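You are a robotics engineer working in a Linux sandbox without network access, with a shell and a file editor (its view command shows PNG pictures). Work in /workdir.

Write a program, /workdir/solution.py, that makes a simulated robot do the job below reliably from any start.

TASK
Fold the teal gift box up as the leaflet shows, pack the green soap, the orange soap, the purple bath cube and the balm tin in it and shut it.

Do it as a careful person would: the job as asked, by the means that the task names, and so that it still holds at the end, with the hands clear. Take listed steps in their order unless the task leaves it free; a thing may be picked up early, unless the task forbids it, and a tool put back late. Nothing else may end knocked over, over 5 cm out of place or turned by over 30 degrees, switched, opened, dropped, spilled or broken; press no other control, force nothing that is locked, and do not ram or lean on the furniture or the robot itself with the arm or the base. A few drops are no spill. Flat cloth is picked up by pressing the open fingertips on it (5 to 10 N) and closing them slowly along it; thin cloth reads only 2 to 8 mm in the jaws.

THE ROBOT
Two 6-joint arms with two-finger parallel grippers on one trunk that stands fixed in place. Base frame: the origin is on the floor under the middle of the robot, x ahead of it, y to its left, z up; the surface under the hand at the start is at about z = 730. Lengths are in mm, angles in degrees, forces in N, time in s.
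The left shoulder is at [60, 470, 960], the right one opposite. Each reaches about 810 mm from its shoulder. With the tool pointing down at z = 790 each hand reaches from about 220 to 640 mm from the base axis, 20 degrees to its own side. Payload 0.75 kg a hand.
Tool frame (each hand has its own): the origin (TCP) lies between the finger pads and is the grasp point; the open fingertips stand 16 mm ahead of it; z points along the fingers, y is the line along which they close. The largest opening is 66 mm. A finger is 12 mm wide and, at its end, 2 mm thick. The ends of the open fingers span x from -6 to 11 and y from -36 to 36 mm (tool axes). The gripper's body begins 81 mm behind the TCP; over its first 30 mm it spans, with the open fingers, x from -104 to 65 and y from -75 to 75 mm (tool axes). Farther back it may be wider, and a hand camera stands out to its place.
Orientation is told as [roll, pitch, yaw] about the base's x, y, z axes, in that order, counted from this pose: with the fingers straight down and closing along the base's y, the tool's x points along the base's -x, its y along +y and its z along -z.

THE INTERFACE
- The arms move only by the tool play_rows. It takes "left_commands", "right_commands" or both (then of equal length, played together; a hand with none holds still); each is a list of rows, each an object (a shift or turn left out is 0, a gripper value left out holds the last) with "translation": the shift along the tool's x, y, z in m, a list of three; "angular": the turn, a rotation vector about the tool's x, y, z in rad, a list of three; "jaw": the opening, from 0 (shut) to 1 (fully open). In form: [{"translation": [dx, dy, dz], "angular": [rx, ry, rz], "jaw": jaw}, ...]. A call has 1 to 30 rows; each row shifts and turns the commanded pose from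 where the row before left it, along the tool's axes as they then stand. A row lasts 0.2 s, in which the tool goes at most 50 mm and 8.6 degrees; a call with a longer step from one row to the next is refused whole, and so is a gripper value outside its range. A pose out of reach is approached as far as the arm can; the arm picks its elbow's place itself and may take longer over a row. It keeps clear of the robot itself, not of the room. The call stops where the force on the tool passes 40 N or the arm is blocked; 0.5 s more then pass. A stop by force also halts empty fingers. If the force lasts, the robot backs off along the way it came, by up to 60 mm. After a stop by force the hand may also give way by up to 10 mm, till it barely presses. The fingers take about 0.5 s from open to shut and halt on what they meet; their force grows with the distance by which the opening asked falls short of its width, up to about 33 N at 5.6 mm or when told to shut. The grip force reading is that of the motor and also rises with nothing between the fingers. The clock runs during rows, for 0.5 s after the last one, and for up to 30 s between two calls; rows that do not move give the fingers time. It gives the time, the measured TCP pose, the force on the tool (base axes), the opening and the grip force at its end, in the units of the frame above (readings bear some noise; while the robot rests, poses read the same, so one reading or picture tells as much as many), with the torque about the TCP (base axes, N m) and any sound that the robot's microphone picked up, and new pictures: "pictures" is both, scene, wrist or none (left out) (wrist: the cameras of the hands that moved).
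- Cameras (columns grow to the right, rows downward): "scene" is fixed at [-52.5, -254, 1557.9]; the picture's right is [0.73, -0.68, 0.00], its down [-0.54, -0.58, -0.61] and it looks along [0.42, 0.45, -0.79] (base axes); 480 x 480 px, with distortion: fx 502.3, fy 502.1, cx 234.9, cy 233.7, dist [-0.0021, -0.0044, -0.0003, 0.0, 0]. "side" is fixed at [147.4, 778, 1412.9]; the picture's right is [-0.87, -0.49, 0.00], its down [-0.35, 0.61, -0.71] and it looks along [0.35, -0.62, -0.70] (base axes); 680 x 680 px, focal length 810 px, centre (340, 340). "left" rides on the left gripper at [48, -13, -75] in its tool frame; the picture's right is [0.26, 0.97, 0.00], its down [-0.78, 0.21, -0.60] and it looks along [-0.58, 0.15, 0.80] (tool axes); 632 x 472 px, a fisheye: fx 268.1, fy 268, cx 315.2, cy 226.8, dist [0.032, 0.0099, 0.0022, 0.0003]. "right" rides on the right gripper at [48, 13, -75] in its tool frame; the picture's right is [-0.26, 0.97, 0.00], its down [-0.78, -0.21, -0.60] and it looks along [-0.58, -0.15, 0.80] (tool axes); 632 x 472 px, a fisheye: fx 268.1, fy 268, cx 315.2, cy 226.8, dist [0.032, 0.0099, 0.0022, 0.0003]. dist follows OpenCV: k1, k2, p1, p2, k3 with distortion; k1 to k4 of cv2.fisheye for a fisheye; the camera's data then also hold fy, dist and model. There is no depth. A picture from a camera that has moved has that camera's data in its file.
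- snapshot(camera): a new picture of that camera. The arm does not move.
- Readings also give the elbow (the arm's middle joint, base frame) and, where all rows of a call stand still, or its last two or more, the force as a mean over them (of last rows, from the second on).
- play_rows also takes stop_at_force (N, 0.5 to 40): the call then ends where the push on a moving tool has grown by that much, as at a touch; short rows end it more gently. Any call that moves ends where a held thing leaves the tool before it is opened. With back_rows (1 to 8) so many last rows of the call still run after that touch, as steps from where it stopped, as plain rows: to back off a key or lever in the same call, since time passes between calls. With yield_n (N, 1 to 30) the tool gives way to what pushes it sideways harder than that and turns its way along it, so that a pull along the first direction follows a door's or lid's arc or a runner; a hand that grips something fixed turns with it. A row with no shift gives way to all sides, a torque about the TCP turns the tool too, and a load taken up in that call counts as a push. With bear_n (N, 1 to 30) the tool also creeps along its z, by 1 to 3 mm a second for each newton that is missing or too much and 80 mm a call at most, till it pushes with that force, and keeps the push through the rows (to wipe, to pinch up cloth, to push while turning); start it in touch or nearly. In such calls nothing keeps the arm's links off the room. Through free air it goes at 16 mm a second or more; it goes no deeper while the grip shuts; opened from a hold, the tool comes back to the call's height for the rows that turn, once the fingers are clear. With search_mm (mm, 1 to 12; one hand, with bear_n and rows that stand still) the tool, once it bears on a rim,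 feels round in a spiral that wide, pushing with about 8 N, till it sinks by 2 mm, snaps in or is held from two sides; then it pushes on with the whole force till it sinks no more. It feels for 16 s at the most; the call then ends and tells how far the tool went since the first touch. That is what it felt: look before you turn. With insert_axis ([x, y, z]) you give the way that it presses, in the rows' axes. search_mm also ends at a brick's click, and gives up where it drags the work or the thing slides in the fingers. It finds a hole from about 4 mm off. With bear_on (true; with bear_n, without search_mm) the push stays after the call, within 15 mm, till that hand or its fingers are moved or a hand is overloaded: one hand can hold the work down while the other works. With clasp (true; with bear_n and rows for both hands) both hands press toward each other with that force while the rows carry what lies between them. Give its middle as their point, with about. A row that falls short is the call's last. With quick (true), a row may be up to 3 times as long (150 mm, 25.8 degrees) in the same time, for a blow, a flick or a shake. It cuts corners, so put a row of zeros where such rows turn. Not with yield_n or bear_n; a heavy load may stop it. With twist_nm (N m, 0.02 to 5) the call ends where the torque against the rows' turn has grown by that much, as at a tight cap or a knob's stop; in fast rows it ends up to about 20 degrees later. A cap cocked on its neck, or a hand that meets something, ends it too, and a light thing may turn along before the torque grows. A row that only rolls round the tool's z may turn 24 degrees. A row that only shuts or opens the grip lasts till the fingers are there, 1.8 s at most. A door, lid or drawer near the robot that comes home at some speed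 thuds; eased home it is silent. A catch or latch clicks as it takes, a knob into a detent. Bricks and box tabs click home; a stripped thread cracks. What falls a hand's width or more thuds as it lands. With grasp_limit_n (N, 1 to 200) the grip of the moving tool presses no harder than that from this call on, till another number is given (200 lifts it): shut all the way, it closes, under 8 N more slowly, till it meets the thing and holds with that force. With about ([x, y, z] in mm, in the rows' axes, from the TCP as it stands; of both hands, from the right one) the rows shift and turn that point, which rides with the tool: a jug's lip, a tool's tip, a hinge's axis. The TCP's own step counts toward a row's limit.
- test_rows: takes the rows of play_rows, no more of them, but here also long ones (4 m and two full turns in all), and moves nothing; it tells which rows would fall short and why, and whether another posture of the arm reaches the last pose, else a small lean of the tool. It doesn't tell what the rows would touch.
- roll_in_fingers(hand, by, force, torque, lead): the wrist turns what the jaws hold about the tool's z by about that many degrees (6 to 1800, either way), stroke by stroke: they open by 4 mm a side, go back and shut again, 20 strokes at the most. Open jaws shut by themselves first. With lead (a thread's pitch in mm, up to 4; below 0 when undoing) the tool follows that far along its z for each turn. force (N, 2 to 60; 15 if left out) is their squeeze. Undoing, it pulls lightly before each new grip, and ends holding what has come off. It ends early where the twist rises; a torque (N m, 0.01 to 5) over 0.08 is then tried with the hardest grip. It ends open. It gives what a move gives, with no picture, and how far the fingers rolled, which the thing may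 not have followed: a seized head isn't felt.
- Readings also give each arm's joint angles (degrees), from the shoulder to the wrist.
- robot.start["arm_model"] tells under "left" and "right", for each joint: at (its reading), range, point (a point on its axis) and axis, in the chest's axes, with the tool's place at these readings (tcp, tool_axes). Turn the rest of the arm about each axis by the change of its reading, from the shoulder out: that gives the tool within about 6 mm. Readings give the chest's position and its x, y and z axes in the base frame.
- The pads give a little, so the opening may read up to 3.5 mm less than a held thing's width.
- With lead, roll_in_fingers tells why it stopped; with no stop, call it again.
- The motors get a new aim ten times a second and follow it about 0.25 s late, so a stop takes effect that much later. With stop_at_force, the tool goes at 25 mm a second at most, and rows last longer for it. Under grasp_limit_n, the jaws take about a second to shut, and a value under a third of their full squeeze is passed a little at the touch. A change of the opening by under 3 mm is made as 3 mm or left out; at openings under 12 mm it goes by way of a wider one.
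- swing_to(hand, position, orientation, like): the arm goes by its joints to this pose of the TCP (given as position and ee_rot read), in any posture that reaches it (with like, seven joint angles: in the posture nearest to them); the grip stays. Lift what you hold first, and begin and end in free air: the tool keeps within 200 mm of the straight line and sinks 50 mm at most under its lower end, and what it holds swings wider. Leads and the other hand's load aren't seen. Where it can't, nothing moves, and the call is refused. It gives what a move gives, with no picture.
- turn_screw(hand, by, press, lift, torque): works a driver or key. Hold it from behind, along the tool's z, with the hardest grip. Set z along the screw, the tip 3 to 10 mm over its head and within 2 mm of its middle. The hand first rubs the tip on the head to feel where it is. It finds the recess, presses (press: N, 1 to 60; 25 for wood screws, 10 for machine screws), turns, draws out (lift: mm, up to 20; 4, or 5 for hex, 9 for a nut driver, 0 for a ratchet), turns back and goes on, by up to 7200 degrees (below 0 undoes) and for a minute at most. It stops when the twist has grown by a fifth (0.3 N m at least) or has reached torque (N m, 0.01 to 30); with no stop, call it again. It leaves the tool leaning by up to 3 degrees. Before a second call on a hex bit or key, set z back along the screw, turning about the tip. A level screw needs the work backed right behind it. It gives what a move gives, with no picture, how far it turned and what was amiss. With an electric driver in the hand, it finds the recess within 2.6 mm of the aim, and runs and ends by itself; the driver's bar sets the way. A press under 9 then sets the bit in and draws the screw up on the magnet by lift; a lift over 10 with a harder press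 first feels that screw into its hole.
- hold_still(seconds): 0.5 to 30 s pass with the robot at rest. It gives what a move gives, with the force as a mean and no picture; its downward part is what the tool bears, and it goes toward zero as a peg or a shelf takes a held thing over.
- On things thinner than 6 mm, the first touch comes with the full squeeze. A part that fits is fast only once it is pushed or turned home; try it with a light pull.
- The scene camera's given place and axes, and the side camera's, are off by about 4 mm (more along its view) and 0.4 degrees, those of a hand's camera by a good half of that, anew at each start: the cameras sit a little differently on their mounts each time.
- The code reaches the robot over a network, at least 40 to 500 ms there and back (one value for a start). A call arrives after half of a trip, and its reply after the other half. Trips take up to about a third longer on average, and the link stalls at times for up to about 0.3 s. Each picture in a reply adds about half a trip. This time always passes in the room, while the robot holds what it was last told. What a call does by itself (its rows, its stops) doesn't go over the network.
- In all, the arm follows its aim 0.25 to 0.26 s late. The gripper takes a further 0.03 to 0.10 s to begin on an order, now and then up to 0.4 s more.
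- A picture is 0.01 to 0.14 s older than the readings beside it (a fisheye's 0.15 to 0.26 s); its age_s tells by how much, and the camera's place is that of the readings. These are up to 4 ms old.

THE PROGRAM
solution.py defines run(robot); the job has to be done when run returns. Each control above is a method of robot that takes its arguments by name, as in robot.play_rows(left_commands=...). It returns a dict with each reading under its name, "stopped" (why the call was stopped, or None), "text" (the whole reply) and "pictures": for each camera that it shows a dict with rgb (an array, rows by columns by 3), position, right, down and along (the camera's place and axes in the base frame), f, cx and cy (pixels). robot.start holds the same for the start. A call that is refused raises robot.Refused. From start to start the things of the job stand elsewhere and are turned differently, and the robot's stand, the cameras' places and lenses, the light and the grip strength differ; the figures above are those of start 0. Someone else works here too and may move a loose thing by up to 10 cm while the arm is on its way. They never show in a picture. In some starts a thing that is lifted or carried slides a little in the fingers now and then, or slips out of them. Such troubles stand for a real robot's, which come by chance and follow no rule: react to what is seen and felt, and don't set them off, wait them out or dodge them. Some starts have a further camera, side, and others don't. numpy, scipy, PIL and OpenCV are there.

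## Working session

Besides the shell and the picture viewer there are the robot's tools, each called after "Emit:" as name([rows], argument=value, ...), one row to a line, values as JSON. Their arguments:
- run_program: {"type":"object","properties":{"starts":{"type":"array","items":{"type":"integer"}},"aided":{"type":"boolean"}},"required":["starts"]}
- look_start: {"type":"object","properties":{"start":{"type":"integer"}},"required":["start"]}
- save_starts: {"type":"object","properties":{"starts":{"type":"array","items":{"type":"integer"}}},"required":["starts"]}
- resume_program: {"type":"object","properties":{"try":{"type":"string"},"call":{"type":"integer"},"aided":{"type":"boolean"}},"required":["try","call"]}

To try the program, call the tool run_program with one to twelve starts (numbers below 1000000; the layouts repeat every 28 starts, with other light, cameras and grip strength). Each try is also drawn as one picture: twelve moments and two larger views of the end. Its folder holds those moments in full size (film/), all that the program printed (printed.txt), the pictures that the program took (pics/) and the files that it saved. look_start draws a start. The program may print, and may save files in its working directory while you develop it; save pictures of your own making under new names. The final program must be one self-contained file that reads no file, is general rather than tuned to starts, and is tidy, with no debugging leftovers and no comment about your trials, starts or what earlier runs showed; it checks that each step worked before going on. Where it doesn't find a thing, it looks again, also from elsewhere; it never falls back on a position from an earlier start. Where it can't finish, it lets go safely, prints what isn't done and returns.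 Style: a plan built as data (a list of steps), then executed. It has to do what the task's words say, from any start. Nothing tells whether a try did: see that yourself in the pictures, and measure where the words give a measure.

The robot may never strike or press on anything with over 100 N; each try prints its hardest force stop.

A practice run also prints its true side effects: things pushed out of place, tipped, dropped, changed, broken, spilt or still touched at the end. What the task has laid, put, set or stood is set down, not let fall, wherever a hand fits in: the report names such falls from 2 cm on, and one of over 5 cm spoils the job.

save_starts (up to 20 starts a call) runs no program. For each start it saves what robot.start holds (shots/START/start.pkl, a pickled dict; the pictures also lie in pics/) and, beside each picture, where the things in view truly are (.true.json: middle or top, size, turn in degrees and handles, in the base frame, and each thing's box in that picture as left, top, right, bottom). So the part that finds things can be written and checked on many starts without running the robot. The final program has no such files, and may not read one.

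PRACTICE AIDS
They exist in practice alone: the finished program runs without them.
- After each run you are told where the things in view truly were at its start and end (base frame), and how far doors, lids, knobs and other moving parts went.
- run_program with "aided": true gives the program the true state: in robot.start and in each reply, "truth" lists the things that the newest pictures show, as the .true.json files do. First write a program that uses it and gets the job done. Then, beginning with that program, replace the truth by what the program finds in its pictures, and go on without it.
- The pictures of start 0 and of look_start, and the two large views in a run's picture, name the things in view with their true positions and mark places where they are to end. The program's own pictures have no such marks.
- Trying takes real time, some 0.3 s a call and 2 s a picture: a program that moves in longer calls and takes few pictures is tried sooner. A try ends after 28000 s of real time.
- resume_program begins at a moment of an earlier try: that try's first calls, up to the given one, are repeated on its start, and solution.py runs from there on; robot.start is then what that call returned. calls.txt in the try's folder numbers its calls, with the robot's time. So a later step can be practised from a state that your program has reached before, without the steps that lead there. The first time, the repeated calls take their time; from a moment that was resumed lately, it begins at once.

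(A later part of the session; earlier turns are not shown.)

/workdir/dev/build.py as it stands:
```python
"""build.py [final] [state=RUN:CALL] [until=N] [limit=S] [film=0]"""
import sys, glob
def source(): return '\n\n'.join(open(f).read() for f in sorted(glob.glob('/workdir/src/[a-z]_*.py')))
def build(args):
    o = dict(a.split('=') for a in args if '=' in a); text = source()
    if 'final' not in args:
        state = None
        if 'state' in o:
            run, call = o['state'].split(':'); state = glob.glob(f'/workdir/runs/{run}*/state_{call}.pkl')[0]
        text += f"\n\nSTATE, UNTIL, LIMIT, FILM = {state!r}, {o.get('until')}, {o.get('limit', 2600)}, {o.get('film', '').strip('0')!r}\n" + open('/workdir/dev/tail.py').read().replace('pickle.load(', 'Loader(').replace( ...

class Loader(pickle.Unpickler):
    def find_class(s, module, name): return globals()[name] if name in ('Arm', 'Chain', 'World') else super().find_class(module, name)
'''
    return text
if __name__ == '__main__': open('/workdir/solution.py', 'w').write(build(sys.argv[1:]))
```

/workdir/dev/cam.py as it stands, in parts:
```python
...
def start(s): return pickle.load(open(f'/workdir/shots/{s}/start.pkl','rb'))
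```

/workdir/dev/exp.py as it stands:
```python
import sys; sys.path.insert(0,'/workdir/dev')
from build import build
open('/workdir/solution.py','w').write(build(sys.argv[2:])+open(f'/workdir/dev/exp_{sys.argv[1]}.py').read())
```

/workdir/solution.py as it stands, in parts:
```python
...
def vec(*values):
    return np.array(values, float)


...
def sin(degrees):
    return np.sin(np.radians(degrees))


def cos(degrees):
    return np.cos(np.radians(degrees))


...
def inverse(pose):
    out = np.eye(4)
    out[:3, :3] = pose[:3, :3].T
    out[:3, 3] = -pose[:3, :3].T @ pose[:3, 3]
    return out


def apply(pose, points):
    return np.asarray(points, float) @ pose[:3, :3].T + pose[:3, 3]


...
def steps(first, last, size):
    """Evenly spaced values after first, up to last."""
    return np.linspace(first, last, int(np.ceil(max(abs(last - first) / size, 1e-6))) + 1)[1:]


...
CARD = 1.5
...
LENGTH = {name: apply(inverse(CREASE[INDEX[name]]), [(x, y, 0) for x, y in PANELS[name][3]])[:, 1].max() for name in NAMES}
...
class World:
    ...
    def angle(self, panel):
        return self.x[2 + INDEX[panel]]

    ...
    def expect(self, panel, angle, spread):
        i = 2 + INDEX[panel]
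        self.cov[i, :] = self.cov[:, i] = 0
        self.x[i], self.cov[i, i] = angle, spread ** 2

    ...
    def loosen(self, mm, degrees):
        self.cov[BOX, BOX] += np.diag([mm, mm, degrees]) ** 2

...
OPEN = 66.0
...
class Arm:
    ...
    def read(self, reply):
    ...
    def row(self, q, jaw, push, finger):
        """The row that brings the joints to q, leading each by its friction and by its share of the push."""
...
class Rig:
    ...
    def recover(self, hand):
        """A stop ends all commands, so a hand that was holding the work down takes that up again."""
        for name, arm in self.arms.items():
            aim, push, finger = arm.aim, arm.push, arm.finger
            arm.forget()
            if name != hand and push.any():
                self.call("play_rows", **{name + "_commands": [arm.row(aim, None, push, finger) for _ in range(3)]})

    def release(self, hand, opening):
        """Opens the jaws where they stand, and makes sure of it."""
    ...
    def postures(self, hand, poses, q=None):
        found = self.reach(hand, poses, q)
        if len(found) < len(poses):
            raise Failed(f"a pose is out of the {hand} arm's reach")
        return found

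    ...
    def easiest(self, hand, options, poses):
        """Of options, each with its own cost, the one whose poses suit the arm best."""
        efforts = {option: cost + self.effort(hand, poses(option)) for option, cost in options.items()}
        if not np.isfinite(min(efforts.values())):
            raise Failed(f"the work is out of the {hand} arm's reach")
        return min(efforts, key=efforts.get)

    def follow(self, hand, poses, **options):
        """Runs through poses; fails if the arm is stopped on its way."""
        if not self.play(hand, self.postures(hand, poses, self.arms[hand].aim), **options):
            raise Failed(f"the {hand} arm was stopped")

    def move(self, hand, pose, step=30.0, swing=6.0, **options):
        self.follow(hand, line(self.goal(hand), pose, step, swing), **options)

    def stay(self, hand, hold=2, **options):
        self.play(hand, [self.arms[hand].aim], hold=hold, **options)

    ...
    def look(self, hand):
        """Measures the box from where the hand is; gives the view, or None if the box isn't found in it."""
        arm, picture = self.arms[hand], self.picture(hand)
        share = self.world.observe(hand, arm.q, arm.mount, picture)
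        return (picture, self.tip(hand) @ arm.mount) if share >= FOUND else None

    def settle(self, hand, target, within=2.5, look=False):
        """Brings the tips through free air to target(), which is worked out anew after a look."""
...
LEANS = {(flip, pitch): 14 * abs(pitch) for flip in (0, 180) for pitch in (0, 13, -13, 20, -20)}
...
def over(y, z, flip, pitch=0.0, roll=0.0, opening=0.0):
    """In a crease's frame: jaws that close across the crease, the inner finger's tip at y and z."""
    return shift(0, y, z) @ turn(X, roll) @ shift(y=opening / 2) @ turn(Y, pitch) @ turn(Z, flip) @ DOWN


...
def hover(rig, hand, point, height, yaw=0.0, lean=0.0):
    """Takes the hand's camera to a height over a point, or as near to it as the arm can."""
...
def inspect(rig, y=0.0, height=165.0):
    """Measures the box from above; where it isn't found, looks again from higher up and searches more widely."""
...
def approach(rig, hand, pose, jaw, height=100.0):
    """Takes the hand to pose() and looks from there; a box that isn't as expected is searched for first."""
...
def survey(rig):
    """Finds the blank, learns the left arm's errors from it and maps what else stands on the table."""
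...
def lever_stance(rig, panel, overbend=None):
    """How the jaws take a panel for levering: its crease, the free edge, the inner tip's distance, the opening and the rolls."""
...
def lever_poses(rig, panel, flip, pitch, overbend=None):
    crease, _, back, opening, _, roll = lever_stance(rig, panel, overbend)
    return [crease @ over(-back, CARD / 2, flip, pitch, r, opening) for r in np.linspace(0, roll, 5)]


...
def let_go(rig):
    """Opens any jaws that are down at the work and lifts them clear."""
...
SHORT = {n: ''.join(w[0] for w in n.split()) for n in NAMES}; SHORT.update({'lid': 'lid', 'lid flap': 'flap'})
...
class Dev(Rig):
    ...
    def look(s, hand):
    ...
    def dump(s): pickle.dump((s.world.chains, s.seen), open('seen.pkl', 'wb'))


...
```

```bash
cd /workdir; for s in 15 19 21 43; do sed "s/^/$s: /" runs/049_start$s/lever.txt; done | cut -c1-150 | sed 's/ | / /g'
```

```text
15: 2 iw 14 d-5 t0 sq w9.2 g9 F19 end w-0.3 g4 F16 a49
15: 0 rs 13 d-2 t0 sq w9.4 g12 F18 end w-4.9 g0 F15 a13
15: 1 rs 25 d-12 t13 sq w9.6 g11 F20 end w-3.8 g7 F15 a55
15: 2 flap 0 d-0 t0 sq w10.4 g7 F21 end w-4.6 g0 F14 a0
15: 0 flap 22 d-5 t0 sq w9.7 g7 F23 end w0.5 g4 F20 a51
15: 1 rlw 20 d-6 t0 sq w10.4 g9 F20 STOP stopped in row 24 (left hand): the held  end w-3.9 g0 F4 a20
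15: 2 ls 0 d2 t0 sq w5.2 g1 F21 end w-5.6 g0 F15 a0
15: 0 ls 7 d-3 t1 sq w5.0 g0 F17 end w-6.0 g0 F12 a7
15: 1 ls 24 d-6 t7 sq w3.9 g0 F19 end w-0.1 g6 F20 a54
15: 2 llw 0 d-1 t0 sq w6.5 g0 F17 end w-5.2 g0 F13 a0
15: 0 llw 0 d-3 t0 sq w6.7 g0 F16 end w-4.5 g0 F11 a0
15: 1 llw 0 d-3 t0 sq w8.7 g0 F12 end w-5.2 g0 F13 a0
15: 2 llw 0 d2 t0 sq w8.0 g0 F18 end w-4.7 g0 F13 a0
15: 0 llw 1 d2 t0 sq w7.6 g0 F16 end w-4.7 g0 F12 a1
19: 1 iw 2 d-3 t0 sq w9.4 g10 F23 end w-4.3 g0 F14 a0
19: 2 iw 1 d-2 t2 sq w7.9 g10 F20 end w-6.1 g0 F17 a0
19: 0 iw 1 d-4 t0 sq w9.1 g11 F24 end w-3.5 g0 F20 a0
19: 1 iw 15 d-5 t1 sq w9.1 g9 F20 end w-0.2 g5 F14 a50
19: 2 rs 6 d0 t0 sq w5.6 g3 F20 end w-5.2 g0 F17 a6
19: 0 rs 21 d-6 t7 sq w5.6 g7 F21 end w-3.3 g8 F15 a49
19: 1 flap 11 d-5 t0 sq w9.8 g8 F23 end w-2.8 g0 F17 a11
19: 2 flap 29 d-7 t8 sq w13.1 g5 F21 end w0.6 g5 F20 a61
19: 0 rlw 15 d-5 t0 sq w9.4 g5 F20 end w-3.2 g0 F15 a15
19: 1 llw 22 d-3 t0 sq w8.7 g5 F14 end w2.8 g6 F21 a56
21: 1 iw 15 d-6 t0 sq w7.5 g5 F20 end w-0.3 g5 F16 a49
21: 2 flap 3 d-3 t0 sq w9.7 g4 F19 end w-5.6 g0 F16 a3
21: 0 flap 22 d-5 t2 sq w9.5 g4 F20 end w-2.4 g4 F16 a50
21: 1 ls 19 d-6 t0 sq w4.9 g0 F20 end w0.5 g7 F21 a52
21: 2 llw 22 d-4 t0 sq w8.5 g3 F17 end w-1.4 g5 F18 a50
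43: 0 iw 3 d2 t0 sq w8.4 g9 F19 end w-4.5 g0 F19 a0
43: 1 iw 0 d-5 t3 sq w6.7 g9 F22 end w-6.3 g0 F15 a0
43: 2 iw 2 d2 t0 sq w7.3 g8 F20 end w-5.8 g0 F18 a0
43: 0 iw 0 d-3 t3 sq w6.7 g10 F20 end w-5.3 g0 F17 a0
43: 1 iw 1 d-6 t0 sq w7.3 g5 F20 end w-4.8 g0 F16 a1
43: 2 rs 8 d-1 t0 sq w6.2 g4 F19 end w-4.9 g0 F18 a7
43: 0 rs 14 d-7 t8 sq w5.3 g9 F20 end w-6.9 g0 F16 a14
43: 1 rs 25 d-8 t13 sq w6.7 g8 F22 end w-4.2 g5 F16 a56
43: 2 flap 0 d3 t0 sq w10.0 g9 F22 end w-4.1 g0 F16 a0
43: 0 flap 0 d4 t0 sq w9.5 g8 F21 end w-2.8 g0 F15 a0
43: 1 flap 0 d-1 t0 sq w8.6 g6 F20 end w-2.4 g0 F15 a0
43: 2 flap 0 d4 t0 sq w9.1 g7 F22 end w-5.0 g0 F16 a0
43: 0 flap 0 d3 t0 sq w9.6 g7 F22 end w-2.4 g0 F17 a0
43: 1 rlw 5 d-12 t0 sq w8.2 g5 F20 end w-4.0 g0 F13 a5
43: 2 rlw 9 d-9 t5 sq w10.4 g5 F24 end w-3.0 g0 F15 a9
43: 0 rlw 11 d-10 t9 sq w12.5 g3 F24 end w-3.3 g0 F13 a11
43: 1 rlw 25 d-5 t11 sq w11.5 g2 F22 end w-4.0 g6 F12 a53
43: 2 ls 2 d5 t0 sq w7.5 g9 F18 end w-5.4 g0 F14 a2
43: 0 ls 13 d1 t2 sq w4.8 g6 F19 end w-6.6 g0 F15 a13
43: 1 ls 29 d-7 t12 sq w5.3 g6 F20 end w-1.0 g6 F22 a60
43: 2 llw 0 d2 t0 sq w6.7 g0 F16 end w-4.4 g0 F12 a0
43: 0 llw 3 d-2 t0 sq w6.7 g0 F18 end w-4.0 g0 F12 a3
43: 1 llw 10 d-6 t2 sq w10.3 g1 F14 end w-1.1 g0 F13 a10
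43: 2 llw 11 d-4 t8 sq w10.4 g1 F13 end w-3.0 g0 F11 a11
43: 0 llw 11 d-0 t8 sq w10.9 g0 F13 end w-1.6 g0 F15 a11
```

```bash
cd /workdir; cat > dev/exp_lever.py <<'EOF'


SETS = [dict(more=0, squeeze=8), dict(more=4, squeeze=5)]
def run(robot):
    g = rig = Dev(robot); world = rig.world; out = open('lever.txt', 'w', buffering=1); last = {}
    plain = rig.call
    def call(control, **k):
        reply = plain(control, **k); last.update(reply); return reply
    rig.call = call
    survey(rig); k = int(abs(robot.start['pictures']['scene']['position'][0]) * 1000) % 2
    for panel in ('inner wall', 'right side', 'lid flap', 'right lid wing', 'left side', 'left lid wing'):
      for again in range(4):
        if world.angle(panel) + 1.1 * (panel == 'inner wall') * world.angle('wall top') > 14: break
        k = (k + 1) % len(SETS); P = SETS[k]; length = LENGTH[panel]; arm = rig.arms[LEFT]
        try:
            flip, pitch = rig.easiest(LEFT, LEANS, lambda lean: lever_poses(rig, panel, *lean))
            def hovering(height):
                crease, top, back, opening, tilt, _ = lever_stance(rig, panel)
                return crease @ over(-back, 7 if height is None else top + height, flip, pitch, tilt if top > 5 else -3, opening)
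            approach(rig, LEFT, lambda: hovering(25), lever_stance(rig, panel)[3])
            rig.move(LEFT, hovering(25), jaw=lever_stance(rig, panel)[3], grasp_limit_n=200)
            rig.settle(LEFT, lambda: hovering(None), look=True, within=1.8)
            crease, top, back, opening, tilt, roll = lever_stance(rig, panel); inner = 1 if flip else -1; text = [f't{top:.0f}']
            def planted(width, r, z=CARD / 2): return crease @ over(-back, z + 2.0 * sin(max(r, 0)), flip, pitch, r, width)
            def note(what, shot=False):
                if shot: rig.call('snapshot', camera=LEFT)
                F = arm.force @ crease[:3, :3]; M = vec(*last['left_torque']) @ crease[:3, 0]
                text.append(f"{what} w{arm.width - length:.1f} g{arm.grip:.0f} F{F[2]:.0f} M{M:.1f}" + (f" a{rig.fresh.get(panel, -99) + (panel == 'inner wall') * rig.fresh.get('wall top', 0):.0f}" if shot else ''))
            def tip(sign): return apply(inverse(crease) @ rig.tip(LEFT), (0, sign * inner * arm.width / 2, 0))
            if top <= 5:
                rig.move(LEFT, planted(opening, -3.3, 2.5), step=2, jaw=opening, push=-2 * Z, finger=-inner * opening / 2)
                rig.stay(LEFT, hold=1, push=-9 * Z, finger=-inner * opening / 2); low = tip(-1)[2]
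                rig.move(LEFT, planted(opening, 1.0), swing=1.5, hold=1, push=-9 * Z, finger=inner * opening / 2); high = tip(1)[2]
                tilt = np.degrees((low - high) / opening); text.append(f'level{tilt:.1f} z{low:.1f} b{-tip(1)[1] - back:.1f}')
                tilt = np.clip(tilt, -3.3, 1) - 0.2
                rig.move(LEFT, planted(opening, tilt), swing=1.5, hold=1, push=-14 * Z); note('')
            else:
                rig.move(LEFT, planted(opening, tilt), step=2, jaw=opening, push=-2 * Z, finger=inner * opening / 2)
                rig.stay(LEFT, hold=1, push=-14 * Z, finger=inner * opening / 2)
            rig.stay(LEFT, jaw=length - 5, hold=1, grasp_limit_n=9 if top <= 5 else 6, push=-14 * Z, finger=arm.finger); note('sq')
            rolls = np.r_[steps(tilt, 22, 1.8), steps(22, roll, 4)]; contact = max(top - opening * sin(max(tilt, 0)), 1) + back * sin(rolls)
            gaps = np.sqrt(length ** 2 - contact ** 2) + back * cos(rolls)
            q = rig.postures(LEFT, list(map(planted, gaps, rolls)), arm.aim)
            commands = [arm.row(p, length - 9, -Z * (14 + P['more'] * np.interp(r, (2, 10, 25, 38), (0, 1, 1, 0))), inner * gaps[-1] / 2) for p, r in zip(q, rolls)]
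            reply = rig.call('play_rows', left_commands=commands, grasp_limit_n=P['squeeze'])
            if reply['stopped']: rig.recover(LEFT); text.append('STOP ' + reply['stopped'][11:17])
            note('end', True)
            world.loosen(7, 2.5); world.expect(panel, 20, 14); width = gaps[-1]
            widths = steps(width, OPEN, 14)
            easing = [planted(w, roll - 10 * (i + 1) / len(widths), 6) for i, w in enumerate(widths)]
            rig.follow(LEFT, [planted(width, roll, 2), planted(width, roll, 4)] + easing, jaw=[None, None, *widths], grasp_limit_n=200)
            rig.release(LEFT, OPEN)
            rig.move(LEFT, crease @ over(-back - 5, length + 20, flip, pitch, roll / 2, OPEN))
            hover(rig, LEFT, crease[:2, 3] + (-60, 0), 165); rig.look(LEFT) or inspect(rig)
            print(k, SHORT[panel], f"{rig.fresh.get(panel, -99) + (panel == 'inner wall') * rig.fresh.get('wall top', 0):.0f}", *text, file=out)
        except Failed as e:
            let_go(rig); k -= 1; break
    g.dump()
EOF
python3 dev/exp.py lever; python3 -c "import ast;ast.parse(open('solution.py').read())"
```

```text
(no output)
```

Emit:
run_program(starts=[43,15,47,49], aided=true)

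```text
start 43: the program ran to its end; ended at 527 s after 277 calls; force stops 0; side effects: none; picture: runs/050_start43/film.png
truly, at the start (base frame, mm): teal gift box middle [446.0, 249.0, 731.0], turned 1.0 degrees; green soap middle [330.0, -125.0, 747.0], turned 44.0 degrees; teal gift box inside top [446.0, 250.0, 732.0], turned 1.0 degrees; orange soap middle [450.0, -134.0, 747.0], turned 37.0 degrees; purple bath cube middle [395.0, -70.0, 747.0], turned 46.0 degrees; balm tin middle [384.0, -190.0, 747.0], turned 40.0 degrees; teal gift box left front ear middle [329.0, 161.0, 731.0], turned to -0.0 degrees (shut 90.0, open 0.0); bamboo soap board middle [390.0, -130.0, 734.0], turned 40.0 degrees; teal gift box front wall middle [447.0, 162.0, 731.0], turned to -0.0 degrees (shut 90.0, open 0.0); teal gift box left side middle [328.0, 248.0, 731.0], turned to -0.0 degrees (shut 90.0, open 0.0); teal gift box wall top middle [447.0, 133.0, 731.0], turned to 0.0 degrees (shut 90.0, open 0.0); teal gift box inner wall middle [448.0, 104.0, 731.0], turned to 0.0 degrees (shut 90.0, open 0.0); teal gift box left back ear middle [327.0, 334.0, 731.0], turned to 0.0 degrees (shut 90.0, open 0.0); teal gift box back wall middle [445.0, 336.0, 731.0], turned to -0.0 degrees (shut 90.0, open 0.0); teal gift box right front ear middle [565.0, 164.0, 731.0], turned to -0.0 degrees (shut 90.0, open 0.0); teal gift box right side middle [564.0, 250.0, 731.0], turned to -0.0 degrees (shut 90.0, open 0.0)
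truly, at the end (base frame, mm): teal gift box middle [425.0, 271.0, 731.0], turned 2.0 degrees; green soap middle [330.0, -125.0, 747.0], turned 44.0 degrees; teal gift box inside top [425.0, 273.0, 732.0], turned 2.0 degrees; orange soap middle [450.0, -134.0, 747.0], turned 37.0 degrees; purple bath cube middle [395.0, -70.0, 747.0], turned 46.0 degrees; balm tin middle [384.0, -190.0, 747.0], turned 40.0 degrees; teal gift box left lid wing middle [312.0, 439.0, 738.0], turned to 20.0 degrees (shut 90.0, open 0.0); teal gift box left back ear middle [305.0, 352.0, 738.0], turned to 0.1 degrees (shut 90.0, open 0.0); teal gift box lid middle [418.0, 441.0, 731.0], turned to 0.0 degrees (shut 90.0, open 0.0); teal gift box lid flap middle [414.0, 520.0, 732.0], turned to 2.1 degrees (shut 90.0, open 0.0); teal gift box back wall middle [421.0, 358.0, 731.0], turned to -0.0 degrees (shut 90.0, open 0.0); teal gift box left side middle [308.0, 266.0, 738.0], turned to 15.0 degrees (shut 90.0, open 0.0); teal gift box right lid wing middle [523.0, 449.0, 739.0], turned to 25.0 degrees (shut 90.0, open 0.0); bamboo soap board middle [390.0, -130.0, 734.0], turned 40.0 degrees; teal gift box right back ear middle [539.0, 362.0, 731.0], turned to 0.0 degrees (shut 90.0, open 0.0); teal gift box left front ear middle [312.0, 180.0, 738.0], turned to 0.0 degrees (shut 90.0, open 0.0)
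truly, parts that move: teal gift box left front ear turns from 90 (shut) to 0 (open) degrees: -0 at the start, -0 to -0 on the way, 0 at the end; teal gift box front wall turns from 90 (shut) to 0 (open) degrees: -0 at the start, -0.1 to 0.1 on the way, 0 at the end; teal gift box left side turns from 90 (shut) to 0 (open) degrees: -0 at the start, -0 to 15 on the way, 15 at the end; teal gift box wall top turns from 90 (shut) to 0 (open) degrees: 0 at the start, -0.1 to 5.3 on the way, 0.1 at the end; teal gift box inner wall turns from 90 (shut) to 0 (open) degrees: 0 at the start, 0 to 46.9 on the way, 21.3 at the end; teal gift box left back ear turns from 90 (shut) to 0 (open) degrees: 0 at the start, 0 to 0.1 on the way, 0.1 at the end; teal gift box back wall turns from 90 (shut) to 0 (open) degrees: -0 at the start, -0.1 to -0 on the way, -0 at the end; teal gift box right front ear turns from 90 (shut) to 0 (open) degrees: -0 at the start, -0 to 0.1 on the way, 0 at the end

start 15: the program ran to its end; ended at 364 s after 194 calls; force stops 0; side effects: none; picture: runs/050_start15/film.png
truly, at the start (base frame, mm): teal gift box middle [446.0, 249.0, 731.0], turned 1.0 degrees; green soap middle [330.0, -125.0, 747.0], turned 44.0 degrees; teal gift box inside top [446.0, 250.0, 732.0], turned 1.0 degrees; orange soap middle [450.0, -134.0, 747.0], turned 37.0 degrees; purple bath cube middle [395.0, -70.0, 747.0], turned 46.0 degrees; balm tin middle [384.0, -190.0, 747.0], turned 40.0 degrees; teal gift box left front ear middle [329.0, 161.0, 731.0], turned to -0.0 degrees (shut 90.0, open 0.0); teal gift box front wall middle [447.0, 162.0, 731.0], turned to -0.0 degrees (shut 90.0, open 0.0); teal gift box wall top middle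 [447.0, 133.0, 731.0], turned to 0.0 degrees (shut 90.0, open 0.0); teal gift box left side middle [328.0, 248.0, 731.0], turned to -0.0 degrees (shut 90.0, open 0.0); teal gift box inner wall middle [448.0, 104.0, 731.0], turned to 0.0 degrees (shut 90.0, open 0.0); teal gift box left back ear middle [327.0, 334.0, 731.0], turned to 0.0 degrees (shut 90.0, open 0.0); bamboo soap board middle [390.0, -130.0, 734.0], turned 40.0 degrees; teal gift box back wall middle [445.0, 336.0, 731.0], turned to -0.0 degrees (shut 90.0, open 0.0); teal gift box right front ear middle [565.0, 164.0, 731.0], turned to -0.0 degrees (shut 90.0, open 0.0); teal gift box right side middle [564.0, 250.0, 731.0], turned to -0.0 degrees (shut 90.0, open 0.0)
truly, at the end (base frame, mm): teal gift box middle [403.0, 236.0, 731.0], turned 8.0 degrees; green soap middle [330.0, -125.0, 747.0], turned 44.0 degrees; teal gift box inside top [402.0, 237.0, 732.0], turned 8.0 degrees; orange soap middle [450.0, -134.0, 747.0], turned 37.0 degrees; purple bath cube middle [395.0, -70.0, 747.0], turned 46.0 degrees; balm tin middle [384.0, -190.0, 747.0], turned 40.0 degrees; teal gift box left lid wing middle [273.0, 392.0, 731.0], turned to 0.1 degrees (shut 90.0, open 0.0); teal gift box left back ear middle [276.0, 305.0, 740.0], turned to 0.0 degrees (shut 90.0, open 0.0); teal gift box lid flap middle [369.0, 479.0, 743.0], turned to 32.0 degrees (shut 90.0, open 0.0); teal gift box lid middle [379.0, 404.0, 731.0], turned to -0.0 degrees (shut 90.0, open 0.0); teal gift box back wall middle [391.0, 322.0, 731.0], turned to 0.0 degrees (shut 90.0, open 0.0); teal gift box left side middle [287.0, 220.0, 740.0], turned to 20.1 degrees (shut 90.0, open 0.0); teal gift box right lid wing middle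 [483.0, 421.0, 741.0], turned to 29.2 degrees (shut 90.0, open 0.0); bamboo soap board middle [390.0, -130.0, 734.0], turned 40.0 degrees; teal gift box right back ear middle [505.0, 337.0, 741.0], turned to 0.0 degrees (shut 90.0, open 0.0); teal gift box left front ear middle [299.0, 134.0, 740.0], turned to 0.0 degrees (shut 90.0, open 0.0)
truly, parts that move: teal gift box left front ear turns from 90 (shut) to 0 (open) degrees: -0 at the start, -0 to 0.1 on the way, 0 at the end; teal gift box front wall turns from 90 (shut) to 0 (open) degrees: -0 at the start, -0.5 to 0.1 on the way, 0.1 at the end; teal gift box wall top turns from 90 (shut) to 0 (open) degrees: 0 at the start, -0.8 to 12.6 on the way, -0.7 at the end; teal gift box left side turns from 90 (shut) to 0 (open) degrees: -0 at the start, -0 to 47.9 on the way, 20.1 at the end; teal gift box inner wall turns from 90 (shut) to 0 (open) degrees: 0 at the start, 0 to 38.3 on the way, 13.3 at the end; teal gift box left back ear turns from 90 (shut) to 0 (open) degrees: 0 at the start, 0 to 0.1 on the way, 0 at the end; teal gift box back wall turns from 90 (shut) to 0 (open) degrees: -0 at the start, -0 to -0 on the way, 0 at the end; teal gift box right front ear turns from 90 (shut) to 0 (open) degrees: -0 at the start, -0 to -0 on the way, 0 at the end

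start 47: the program ran to its end; ended at 338 s after 174 calls; force stops 0; side effects: none; picture: runs/050_start47/film.png
truly, at the start (base frame, mm): teal gift box middle [380.0, 225.0, 731.0], turned -8.0 degrees; green soap middle [463.0, -88.0, 747.0], turned -146.0 degrees; teal gift box inside top [380.0, 226.0, 732.0], turned -8.0 degrees; orange soap middle [346.0, -58.0, 747.0], turned -153.0 degrees; purple bath cube middle [388.0, -131.0, 747.0], turned -144.0 degrees; balm tin middle [421.0, -15.0, 747.0], turned -150.0 degrees; teal gift box front wall middle [368.0, 139.0, 731.0], turned to -0.0 degrees (shut 90.0, open 0.0); teal gift box wall top middle [364.0, 110.0, 731.0], turned to -0.0 degrees (shut 90.0, open 0.0); bamboo soap board middle [404.0, -73.0, 734.0], turned -150.0 degrees; teal gift box inner wall middle [360.0, 81.0, 731.0], turned to 0.0 degrees (shut 90.0, open 0.0); teal gift box left front ear middle [251.0, 155.0, 731.0], turned to -0.0 degrees (shut 90.0, open 0.0); teal gift box left side middle [263.0, 241.0, 731.0], turned to -0.0 degrees (shut 90.0, open 0.0); teal gift box right front ear middle [485.0, 123.0, 731.0], turned to -0.0 degrees (shut 90.0, open 0.0); teal gift box right side middle [497.0, 209.0, 731.0], turned to -0.0 degrees (shut 90.0, open 0.0); teal gift box back wall middle [392.0, 311.0, 731.0], turned to -0.0 degrees (shut 90.0, open 0.0); teal gift box left back ear middle [275.0, 326.0, 731.0], turned to 0.0 degrees (shut 90.0, open 0.0)
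truly, at the end (base frame, mm): teal gift box middle [335.0, 226.0, 731.0], turned -8.0 degrees; green soap middle [463.0, -89.0, 747.0], turned -146.0 degrees; teal gift box inside top [336.0, 227.0, 732.0], turned -8.0 degrees; orange soap middle [346.0, -59.0, 747.0], turned -153.0 degrees; purple bath cube middle [388.0, -132.0, 747.0], turned -144.0 degrees; balm tin middle [421.0, -16.0, 747.0], turned -150.0 degrees; teal gift box right lid wing middle [463.0, 383.0, 740.0], turned to 27.2 degrees (shut 90.0, open 0.0); teal gift box lid flap middle [369.0, 471.0, 739.0], turned to 20.2 degrees (shut 90.0, open 0.0); teal gift box lid middle [359.0, 394.0, 731.0], turned to 0.0 degrees (shut 90.0, open 0.0); teal gift box right back ear middle [464.0, 295.0, 731.0], turned to 0.0 degrees (shut 90.0, open 0.0); teal gift box back wall middle [347.0, 312.0, 731.0], turned to -0.0 degrees (shut 90.0, open 0.0); teal gift box right side middle [452.0, 210.0, 731.0], turned to 0.1 degrees (shut 90.0, open 0.0); teal gift box left lid wing middle [253.0, 412.0, 731.0], turned to 0.1 degrees (shut 90.0, open 0.0); teal gift box left back ear middle [231.0, 328.0, 731.0], turned to 0.0 degrees (shut 90.0, open 0.0); gift box leaflet middle [732.0, 315.0, 863.0], turned -77.0 degrees; bamboo soap board middle [404.0, -74.0, 734.0], turned -150.0 degrees
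truly, parts that move: teal gift box front wall turns from 90 (shut) to 0 (open) degrees: -0 at the start, -0.2 to 0.3 on the way, 0 at the end; teal gift box wall top turns from 90 (shut) to 0 (open) degrees: -0 at the start, -0 to 8.6 on the way, 0.2 at the end; teal gift box inner wall turns from 90 (shut) to 0 (open) degrees: 0 at the start, 0 to 43.7 on the way, 19.3 at the end; teal gift box left front ear turns from 90 (shut) to 0 (open) degrees: -0 at the start, -0 to -0 on the way, 0 at the end; teal gift box left side turns from 90 (shut) to 0 (open) degrees: -0 at the start, -0 to -0 on the way, -0 at the end; teal gift box right front ear turns from 90 (shut) to 0 (open) degrees: -0 at the start, -0 to 0.3 on the way, 0.2 at the end; teal gift box right side turns from 90 (shut) to 0 (open) degrees: -0 at the start, -0 to 0.5 on the way, 0.1 at the end; teal gift box back wall turns from 90 (shut) to 0 (open) degrees: -0 at the start, -0 to -0 on the way, -0 at the end

start 49: the program ran to its end; ended at 236 s after 133 calls; force stops 0; side effects: none; picture: runs/050_start49/film.png
truly, at the start (base frame, mm): teal gift box middle [449.0, 206.0, 731.0], turned -23.0 degrees; green soap middle [346.0, -134.0, 747.0], turned 20.0 degrees; teal gift box inside top [450.0, 207.0, 732.0], turned -23.0 degrees; orange soap middle [453.0, -191.0, 747.0], turned 13.0 degrees; purple bath cube middle [429.0, -110.0, 747.0], turned 22.0 degrees; balm tin middle [370.0, -215.0, 747.0], turned 16.0 degrees; bamboo soap board middle [400.0, -162.0, 734.0], turned 16.0 degrees; teal gift box left front ear middle [307.0, 172.0, 731.0], turned to -0.0 degrees (shut 90.0, open 0.0); teal gift box inner wall middle [393.0, 72.0, 731.0], turned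 to 0.0 degrees (shut 90.0, open 0.0); teal gift box left side middle [340.0, 252.0, 731.0], turned to -0.0 degrees (shut 90.0, open 0.0); teal gift box front wall middle [416.0, 126.0, 731.0], turned to -0.0 degrees (shut 90.0, open 0.0); teal gift box wall top middle [404.0, 99.0, 731.0], turned to 0.0 degrees (shut 90.0, open 0.0); teal gift box right front ear middle [524.0, 80.0, 731.0], turned to -0.0 degrees (shut 90.0, open 0.0); teal gift box left back ear middle [374.0, 331.0, 731.0], turned to 0.0 degrees (shut 90.0, open 0.0); teal gift box back wall middle [483.0, 286.0, 731.0], turned to -0.0 degrees (shut 90.0, open 0.0); teal gift box right side middle [558.0, 160.0, 731.0], turned to -0.0 degrees (shut 90.0, open 0.0)
truly, at the end (base frame, mm): teal gift box middle [463.0, 195.0, 731.0], turned -24.0 degrees; green soap middle [346.0, -134.0, 747.0], turned 20.0 degrees; teal gift box inside top [464.0, 196.0, 732.0], turned -24.0 degrees; orange soap middle [453.0, -191.0, 747.0], turned 13.0 degrees; purple bath cube middle [429.0, -110.0, 747.0], turned 22.0 degrees; balm tin middle [370.0, -215.0, 747.0], turned 16.0 degrees; teal gift box left lid wing middle [435.0, 395.0, 739.0], turned to 22.9 degrees (shut 90.0, open 0.0); teal gift box left back ear middle [393.0, 319.0, 743.0], turned to 0.1 degrees (shut 90.0, open 0.0); teal gift box lid flap middle [562.0, 420.0, 742.0], turned to 27.2 degrees (shut 90.0, open 0.0); teal gift box lid middle [531.0, 350.0, 731.0], turned to 0.0 degrees (shut 90.0, open 0.0); teal gift box back wall middle [498.0, 274.0, 731.0], turned to -0.0 degrees (shut 90.0, open 0.0); teal gift box left side middle [358.0, 241.0, 743.0], turned to 27.3 degrees (shut 90.0, open 0.0); bamboo soap board middle [400.0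, -162.0, 734.0], turned 16.0 degrees; teal gift box right lid wing middle [631.0, 310.0, 731.0], turned to 0.1 degrees (shut 90.0, open 0.0); teal gift box right back ear middle [605.0, 226.0, 731.0], turned to 0.1 degrees (shut 90.0, open 0.0); teal gift box left front ear middle [323.0, 161.0, 743.0], turned to 0.0 degrees (shut 90.0, open 0.0)
truly, parts that move: teal gift box left front ear turns from 90 (shut) to 0 (open) degrees: -0 at the start, -0 to -0 on the way, 0 at the end; teal gift box inner wall turns from 90 (shut) to 0 (open) degrees: 0 at the start, 0 to 38.8 on the way, 10.9 at the end; teal gift box left side turns from 90 (shut) to 0 (open) degrees: -0 at the start, -0 to 60.4 on the way, 27.3 at the end; teal gift box front wall turns from 90 (shut) to 0 (open) degrees: -0 at the start, -0.6 to 0.1 on the way, 0 at the end; teal gift box wall top turns from 90 (shut) to 0 (open) degrees: 0 at the start, -0.4 to 13.1 on the way, -0.3 at the end; teal gift box right front ear turns from 90 (shut) to 0 (open) degrees: -0 at the start, -0 to -0 on the way, 0 at the end; teal gift box left back ear turns from 90 (shut) to 0 (open) degrees: 0 at the start, 0 to 0.1 on the way, 0.1 at the end; teal gift box back wall turns from 90 (shut) to 0 (open) degrees: -0 at the start, -0 to 0.1 on the way, -0 at the end
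```

```bash
cd /workdir; for s in 43 15 47 49; do sed "s/^/$s: /" runs/050_start$s/lever.txt; done | cut -c1-150
```

```text
43: 1 iw 5 t0 level-1.7 z-0.1 b0.7  w12.7 g0 F17 M0.7 sq w3.9 g6 F18 M-0.6 end w-11.1 g0 F12 M-0.2 a5
43: 0 iw 22 t5 level-1.9 z-0.0 b-0.3  w12.4 g0 F17 M0.8 sq w0.5 g7 F14 M0.3 end w-3.5 g9 F16 M-0.4 a52
43: 1 rs 0 t0 level-1.8 z-1.1 b1.0  w11.5 g0 F19 M0.9 sq w3.1 g6 F17 M-0.1 end w-10.5 g0 F14 M-0.2 a0
43: 0 rs 0 t1 level-1.9 z-1.0 b0.9  w11.6 g0 F17 M0.8 sq w2.8 g6 F17 M-0.2 end w-11.2 g0 F15 M-0.3 a0
43: 1 rs 0 t1 level-2.0 z-1.1 b0.1  w11.8 g0 F16 M0.8 sq w-1.0 g7 F17 M-0.4 end w-9.5 g0 F13 M-0.2 a0
43: 0 rs 1 t1 level-1.9 z-1.1 b0.3  w12.0 g0 F15 M0.8 sq w1.4 g8 F17 M-0.4 end w-10.5 g0 F13 M-0.2 a1
43: 1 flap 0 t0 level-2.1 z-1.0 b0.5  w14.2 g0 F17 M0.2 sq w9.1 g6 F19 M0.2 end w-10.1 g0 F10 M-0.2 a0
43: 0 flap 0 t0 level-1.9 z-0.7 b0.1  w14.1 g0 F17 M0.1 sq w6.6 g8 F16 M-0.3 end w-8.7 g0 F11 M-0.2 a0
43: 1 flap 0 t0 level-1.9 z-0.8 b0.1  w14.1 g0 F16 M0.2 sq w7.8 g7 F18 M0.2 end w-9.7 g0 F10 M-0.2 a0
43: 0 flap 0 t0 level-2.0 z-0.9 b-0.6  w14.1 g0 F19 M0.5 sq w7.6 g7 F18 M0.3 end w-8.2 g0 F13 M-0.2 a0
43: 1 rlw 6 t0 level-1.7 z-0.1 b-0.1  w14.7 g0 F16 M0.6 sq w4.7 g6 F15 M-0.1 end w-9.8 g0 F13 M-0.2 a6
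43: 0 rlw 25 t7 sq w11.3 g7 F22 M-0.8 end w-3.2 g3 F13 M-0.2 a51
43: 1 ls 15 t0 level-2.1 z-0.9 b-1.9  w11.8 g1 F11 M0.7 sq w-3.3 g4 F14 M-0.2 STOP row 20 end w-10.1 g0 F3 M-0.3 a15
43: 0 llw 7 t0 level-1.9 z-1.5 b-2.6  w13.8 g0 F11 M0.1 sq w2.1 g9 F7 M0.1 end w-10.6 g0 F8 M-0.3 a7
43: 1 llw 20 t6 sq w7.9 g8 F12 M-0.8 end w-10.0 g0 F9 M-0.3 a20
15: 1 iw 12 t0 level-1.5 z-0.1 b1.0  w12.2 g0 F18 M0.7 sq w4.1 g8 F18 M-0.4 end w1.5 g4 F17 M-0.3 a51
15: 0 rs 0 t0 level-2.0 z-1.5 b1.1  w11.1 g0 F16 M0.8 sq w4.5 g8 F14 M-0.0 end w-9.8 g0 F11 M-0.2 a0
15: 1 rs 5 t0 level-1.9 z-1.3 b0.4  w11.6 g0 F15 M0.8 sq w5.4 g8 F15 M-0.6 end w-10.9 g0 F14 M-0.4 a5
15: 0 rs 23 t5 level-1.7 z-1.3 b0.0  w11.3 g0 F16 M0.8 sq w3.6 g8 F15 M0.2 end w-4.1 g7 F15 M-0.3 a52
15: 1 flap 12 t0 level-1.9 z-0.8 b-0.4  w13.9 g0 F20 M0.7 sq w7.5 g9 F16 M-0.3 end w-7.2 g0 F10 M-0.2 a12
15: 0 flap 14 t9 sq w12.4 g4 F19 M-0.7 end w-9.8 g0 F7 M-0.2 a14
15: 1 flap 32 t10 sq w13.0 g5 F20 M-0.7 end w4.2 g4 F20 M-0.3 a69
15: 0 rlw 10 t0 level-1.6 z0.3 b-0.8  w14.4 g0 F18 M0.8 sq w4.5 g8 F14 M0.3 end w-11.6 g0 F12 M-0.2 a10
15: 1 rlw 29 t9 sq w14.6 g5 F25 M-0.6 end w5.2 g3 F20 M-0.3 a68
15: 0 ls 20 t0 level-1.7 z-0.7 b-0.8  w11.8 g0 F10 M0.6 sq w-1.0 g8 F9 M0.0 end w-2.7 g7 F22 M-0.4 a48
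47: 1 iw 5 t0 level-1.5 z-1.0 b0.2  w12.9 g0 F17 M-0.3 sq w7.4 g7 F16 M0.0 end w-8.9 g0 F14 M-0.3 a5
47: 0 iw 20 t5 sq w6.4 g4 F25 M-1.1 end w-0.8 g6 F20 M-0.5 a52
47: 1 rs 0 t0 level-1.6 z-0.0 b0.2  w11.5 g0 F18 M0.8 sq w6.7 g7 F16 M0.3 end w-8.6 g0 F18 M-0.4 a0
47: 0 rs 0 t1 level-1.2 z0.4 b-0.5  w12.0 g0 F14 M0.7 sq w5.5 g7 F14 M-0.2 end w-9.4 g0 F11 M-0.3 a0
47: 1 rs 0 t1 level-1.5 z0.1 b-1.0  w11.8 g0 F16 M0.8 sq w5.5 g8 F16 M-0.3 end w-9.8 g0 F14 M-0.3 a0
47: 0 rs 0 t1 level-1.4 z-0.0 b-0.4  w11.8 g0 F17 M0.7 sq w5.3 g7 F19 M-0.9 end w-10.3 g0 F13 M-0.3 a0
47: 1 flap 20 t0 level-2.3 z-1.2 b0.7  w14.6 g0 F18 M0.7 sq w-2.4 g8 F16 M0.3 end w-2.6 g4 F16 M-0.3 a48
47: 0 rlw 3 t0 level-1.3 z0.2 b0.3  w14.2 g0 F17 M0.7 sq w7.5 g7 F12 M0.2 end w-9.3 g0 F10 M-0.2 a3
47: 1 rlw 27 t3 level-1.4 z0.0 b-0.2  w18.8 g0 F16 M0.6 sq w10.9 g7 F17 M-0.4 end w3.2 g3 F15 M-0.2 a60
49: 1 iw 10 t0 level-1.5 z0.7 b-0.8  w12.7 g0 F18 M0.8 sq w4.7 g9 F17 M0.0 end w1.9 g4 F15 M-0.3 a52
49: 0 flap 4 t0 level-1.4 z-0.8 b0.3  w13.9 g0 F16 M0.3 sq w7.4 g8 F15 M-0.0 end w-9.6 g0 F13 M-0.2 a4
49: 1 flap 27 t3 level-1.5 z-0.8 b0.1  w19.2 g0 F17 M0.7 sq w8.9 g8 F18 M-0.3 end w3.4 g3 F19 M-0.3 a62
49: 0 ls 12 t0 level-1.7 z-0.6 b-1.1  w12.0 g0 F11 M0.9 sq w-1.9 g6 F8 M-0.2 end w-7.9 g0 F14 M-0.2 a12
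49: 1 ls 27 t11 sq w4.3 g6 F19 M-1.0 end w0.2 g5 F22 M-0.4 a60
49: 0 llw 23 t0 level-1.6 z-1.5 b-2.9  w14.2 g0 F10 M0.3 sq w5.6 g7 F7 M-0.1 end w0.8 g6 F20 M-0.2 a54
```

```bash
cd /workdir; python3 dev/tr.py 043_2 272 312 | cut -c1-215; echo; python3 dev/tr.py 043_13 455 490 | cut -c1-215
```

```text
273 L curl:1424 6 [4 -104 55][-21 0 0] e[4 1 6] F[-7 8 2] w0.7
274 L curl>release 2 [4 -104 55][-20 0 0] e[4 1 6] F[-3 4 2] w21.8
275 L curl:1426 2 [1 -92 101][-20 0 0] e[1 -4 8] F[8 -8 -5] w21.8
276 L curl>withdraw 5 [1 -89 146][-20 0 0] e[1 0 7] F[0 0 -7] w21.8
277 L inspect>hover>tr 7 [46 -9 165][0 0 1] e[-2 -1 1] F[-10 6 -2] w65.9
278 look l inspect 0.95 iw=74~3 @343 201 -1 moved[3.4 2.3 0. ] err[-3.7 0.6 0.6]
278 ## roll the front wall over and lock it | @343 201 -1
279 L hold>app 19 [-1 23 76][0 26 90] e[-2 -2 0] F[0 -1 5] w65.9
280 look l hold_base>hold>approach 0.93 @345 201 -2 moved[1.5 0.6 -0.2] err[-2.2 1.2 0.4]
281 L roll_over>hold_base>hold:1019 1 [-3 23 74][0 26 90] e[-1 -2 -1] F[1 0 4] w0.0
282 L hold_base>hold>settle 9 [-1 22 9][0 27 90] e[-1 -3 -1] F[-6 1 6] w0.0
283 L hold_base>hold>settle 3 [1 23 8][0 26 90] e[1 -2 -1] F[-3 2 3] w0.0
284 L hold_base>hold>settle 3 [1 24 8][0 26 90] e[1 -1 -1] F[-4 1 3] w0.0
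285 L hold_base>hold>settle 3 [1 24 8][0 26 90] e[1 -1 -1] F[-4 1 1] w0.0
286 L roll_over>hold_base>hold:1021 5 [1 26 3][0 26 90] e[1 1 2] F[-3 4 18] w0.0
287 R roll_over>app 15 [-25 -170 72][44 3 2] e[0 0 2] F[1 1 4] w65.9
288 look r roll_over>approach 0.71 @345 200 -2 moved[0.6 -1. 0. ] err[-1.5 1.2 0.4]
289 R roll_over:1457 1 [-26 -169 69][44 3 2] e[0 -1 -1] F[-1 -3 4] w0.0
290 R roll_over:1460 2 [-22 -155 28][44 4 1] e[3 -1 0] F[-4 -8 6] w0.0
291 R roll_over>settle 5 [-22 -136 7][32 4 1] e[3 0 -1] F[-7 -10 3] w0.0
292 R roll_over>settle 3 [-24 -135 7][32 4 1] e[1 1 -1] F[-3 -6 3] w0.0
293 R roll_over:1466 4 [-24 -118 7][32 4 1] e[1 0 -1] F[-7 -12 5] w0.0
294 R roll_over:1467 14 [-25 -96 28][44 4 2] e[0 1 0] F[-6 -11 4] w51.1
295 R roll_over:1469 7 [-22 -76 66][44 3 1] e[2 -1 1] F[-8 -13 4] w51.1
296 R roll_over:1471 6 [-22 -49 76][45 3 1] e[2 4 13] F[-6 -12 9] w50.7
297 R roll_over:1474 6 [-22 -42 74][46 3 1] e[3 11 27] F[-8 -11 17] w41.1
298 R roll_over:1474 6 [-23 -40 69][41 -3 -1] e[2 12 31] F[-1 0 19] w31.1
299 R roll_over:1474 6 [-24 -38 65][33 -11 -4] e[2 15 34] F[-7 -12 18] w22.6
300 R roll_over:1474 6 [-24 -40 61][25 -20 -4] e[1 16 34] F[-6 -12 17] w11.5
301 R roll_over:1475 3 [-24 -40 58][25 -20 -4] e[2 16 31] F[-5 -11 14] w0.0
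302 L roll_over>withdraw 7 [-1 29 121][0 26 90] e[-1 3 2] F[-2 -1 -7] w0.0
302 FAILED Failed("the inner wall wasn't caught") ['fold_front:1547', 'roll_over:1478']
303 L let_go:1832 3 [0 31 127][-1 26 90] e[1 2 6] F[4 -3 -6] w18.1
304 L let_go>withdraw 5 [-1 41 173][-2 26 89] e[0 1 13] F[0 -1 -8] w18.1
305 R let_go:1832 3 [-24 -42 55][24 -20 -4] e[0 -1 -3] F[4 12 12] w18.9
306 R let_go>withdraw 7 [-38 -63 116][20 -18 -3] e[-6 -13 -43] F[0 -1 -5] w18.1
307 R park>tr 16 [-24 -496 192][-2 1 1] e[-2 -5 -7] F[8 5 -1] w65.9
308 L inspect>hover>tr 19 [50 30 211][0 -1 2] e[2 -2 11] F[-9 7 -3] w65.9
309 look l inspect 0.65 rs=86/73 ls=85/74 fw=61 wt=12/2~11 iw=79/69~9 @342 206 -3 moved[-3.5 5.9 -1.6] err[2.9 1. 1.8] MISS
309 ## roll the front wall over and lock it | rs=86/73 ls=85/74 wt=12/2~11 iw=79/69~9 @342 206 -3
310 L hold>app 19 [4 20 85][-1 26 89] e[4 -5 10] F[1 -1 4] w65.9
311 look l hold_base>hold>approach 0.43 LOST rs=86/73 ls=85/74 wt=12/2~11 iw=79/69~9 @342 206 -3 moved[0. 0. 0.] err[2.9 1. 1.8]
312 L inspect>hover>tr 18 [52 1 173][0 -1 4] e[4 -2 9] F[-10 7 -1] w65.9

455 look l inspect 0.95 iw=74~3 @338 205 -1 moved[1.5 -3.3 -0.2] err[10.3 -4. -0.9]
455 ## roll the front wall over and lock it | @338 205 -1
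456 L hold>app 19 [4 24 83][-1 27 90] e[4 -1 7] F[3 0 5] w65.9
457 look l hold_base>hold>approach 0.90 @338 204 -1 moved[-0.8 -1.5 0.1] err[9.6 -5.5 -0.8]
458 L roll_over>hold_base>hold:1019 1 [3 26 80][-1 26 90] e[3 -1 6] F[-2 1 3] w0.0
459 L hold_base>hold>settle 9 [5 23 17][-1 27 90] e[5 -2 8] F[-6 4 6] w0.0
460 L hold_base>hold>settle 3 [4 24 13][-1 26 90] e[4 -1 5] F[-3 2 5] w0.0
461 L hold_base>hold>settle 3 [4 24 13][-1 26 90] e[4 -1 4] F[-4 2 4] w0.0
462 L hold_base>hold>settle 3 [4 23 13][-1 26 90] e[4 -2 4] F[-2 2 4] w0.0
463 L roll_over>hold_base>hold:1021 5 [0 25 3][0 26 89] e[0 0 2] F[-2 4 16] w0.0
464 R roll_over>app 15 [-24 -169 73][44 3 1] e[1 0 3] F[2 1 4] w65.9
465 look r roll_over>approach 0.63 @338 204 -1 moved[0.6 0.8 -0.2] err[9.1 -4.6 -1. ]
466 R roll_over:1457 1 [-27 -171 70][44 4 2] e[-1 -1 -1] F[-4 -4 2] w0.0
467 R roll_over:1460 2 [-25 -156 29][44 4 1] e[0 -2 1] F[-4 -8 6] w0.0
468 R roll_over>settle 5 [-25 -136 7][32 4 1] e[0 0 -1] F[-6 -11 5] w0.0
469 R roll_over:1466 3 [-25 -120 7][32 4 1] e[0 -2 -1] F[-8 -13 4] w0.0
470 R roll_over:1467 13 [-26 -97 28][44 4 1] e[-1 -1 0] F[-6 -12 6] w50.7
471 R roll_over:1469 7 [-24 -76 63][44 4 1] e[0 -1 -3] F[-7 -14 3] w51.0
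472 R roll_over:1471 6 [-24 -55 61][44 4 1] e[0 -2 -2] F[-7 -17 4] w51.1
473 R roll_over:1474 6 [-24 -54 45][44 4 2] e[0 -2 -2] F[-4 -11 7] w43.7
474 R roll_over:1474 6 [-24 -53 40][38 -2 -1] e[1 0 2] F[1 -2 2] w34.4 !! r6 held thing left
475 L roll_over>recover:737 3 [0 24 3][0 27 89] e[1 0 2] F[-1 0 30] w0.0
476 R roll_over:1474 2 [-24 -53 40][38 -2 -1] e[1 0 2] F[-3 -9 6] w34.4
477 R roll_over:1474 6 [-24 -52 42][30 -10 -4] e[2 1 10] F[-7 -21 12] w29.7
478 R roll_over:1474 6 [-24 -51 43][23 -19 -5] e[1 5 15] F[-2 -9 10] w26.2
479 R roll_over:1475 3 [-24 -51 43][23 -19 -5] e[1 5 15] F[-3 -8 10] w25.3
480 L roll_over>withdraw 7 [-3 30 111][1 25 91] e[-2 6 -8] F[-1 0 -8] w0.0
480 FAILED Failed("the inner wall wasn't caught") ['fold_front:1547', 'roll_over:1478']
481 L let_go:1832 3 [-2 32 112][1 25 91] e[1 1 1] F[-3 0 -2] w18.1
482 L let_go>withdraw 5 [0 44 159][2 26 91] e[2 3 0] F[-1 -1 -7] w18.1
483 R let_go:1832 3 [-25 -53 35][22 -19 -4] e[0 0 -1] F[-3 -11 4] w24.6
484 R let_go>withdraw 8 [-34 -66 136][20 -18 -3] e[-1 -4 -23] F[0 -2 -6] w24.8
485 R park>tr 16 [-21 -498 196][0 1 1] e[-2 -3 -3] F[7 7 0] w65.9
486 L inspect>hover>tr 17 [54 32 204][0 0 1] e[6 1 5] F[-9 7 -4] w65.9
487 look l inspect 0.96 fw=50 wt=12/18~10 iw=85/79~9 @324 185 3 moved[-14.2 -19.3 3.7] err[9.9 -3.9 -0.3]
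487 ## roll the front wall over and lock it | wt=12/18~10 iw=85/79~9 @324 185 3
488 L pinch>app 15 [100 0 81][1 -1 -90] e[6 0 3] F[1 -1 4] w24.1
489 look l carry>pinch>approach 0.96 wt=12/18~10 iw=85/79~9 @325 184 3 moved[1.1 -0.7 0. ] err[11. -4.6 -0.3]
490 L make_room>carry>pinch:1051 1 [100 -1 82][1 -1 -90] e[5 -1 3] F[-10 8 0] w24.1
```

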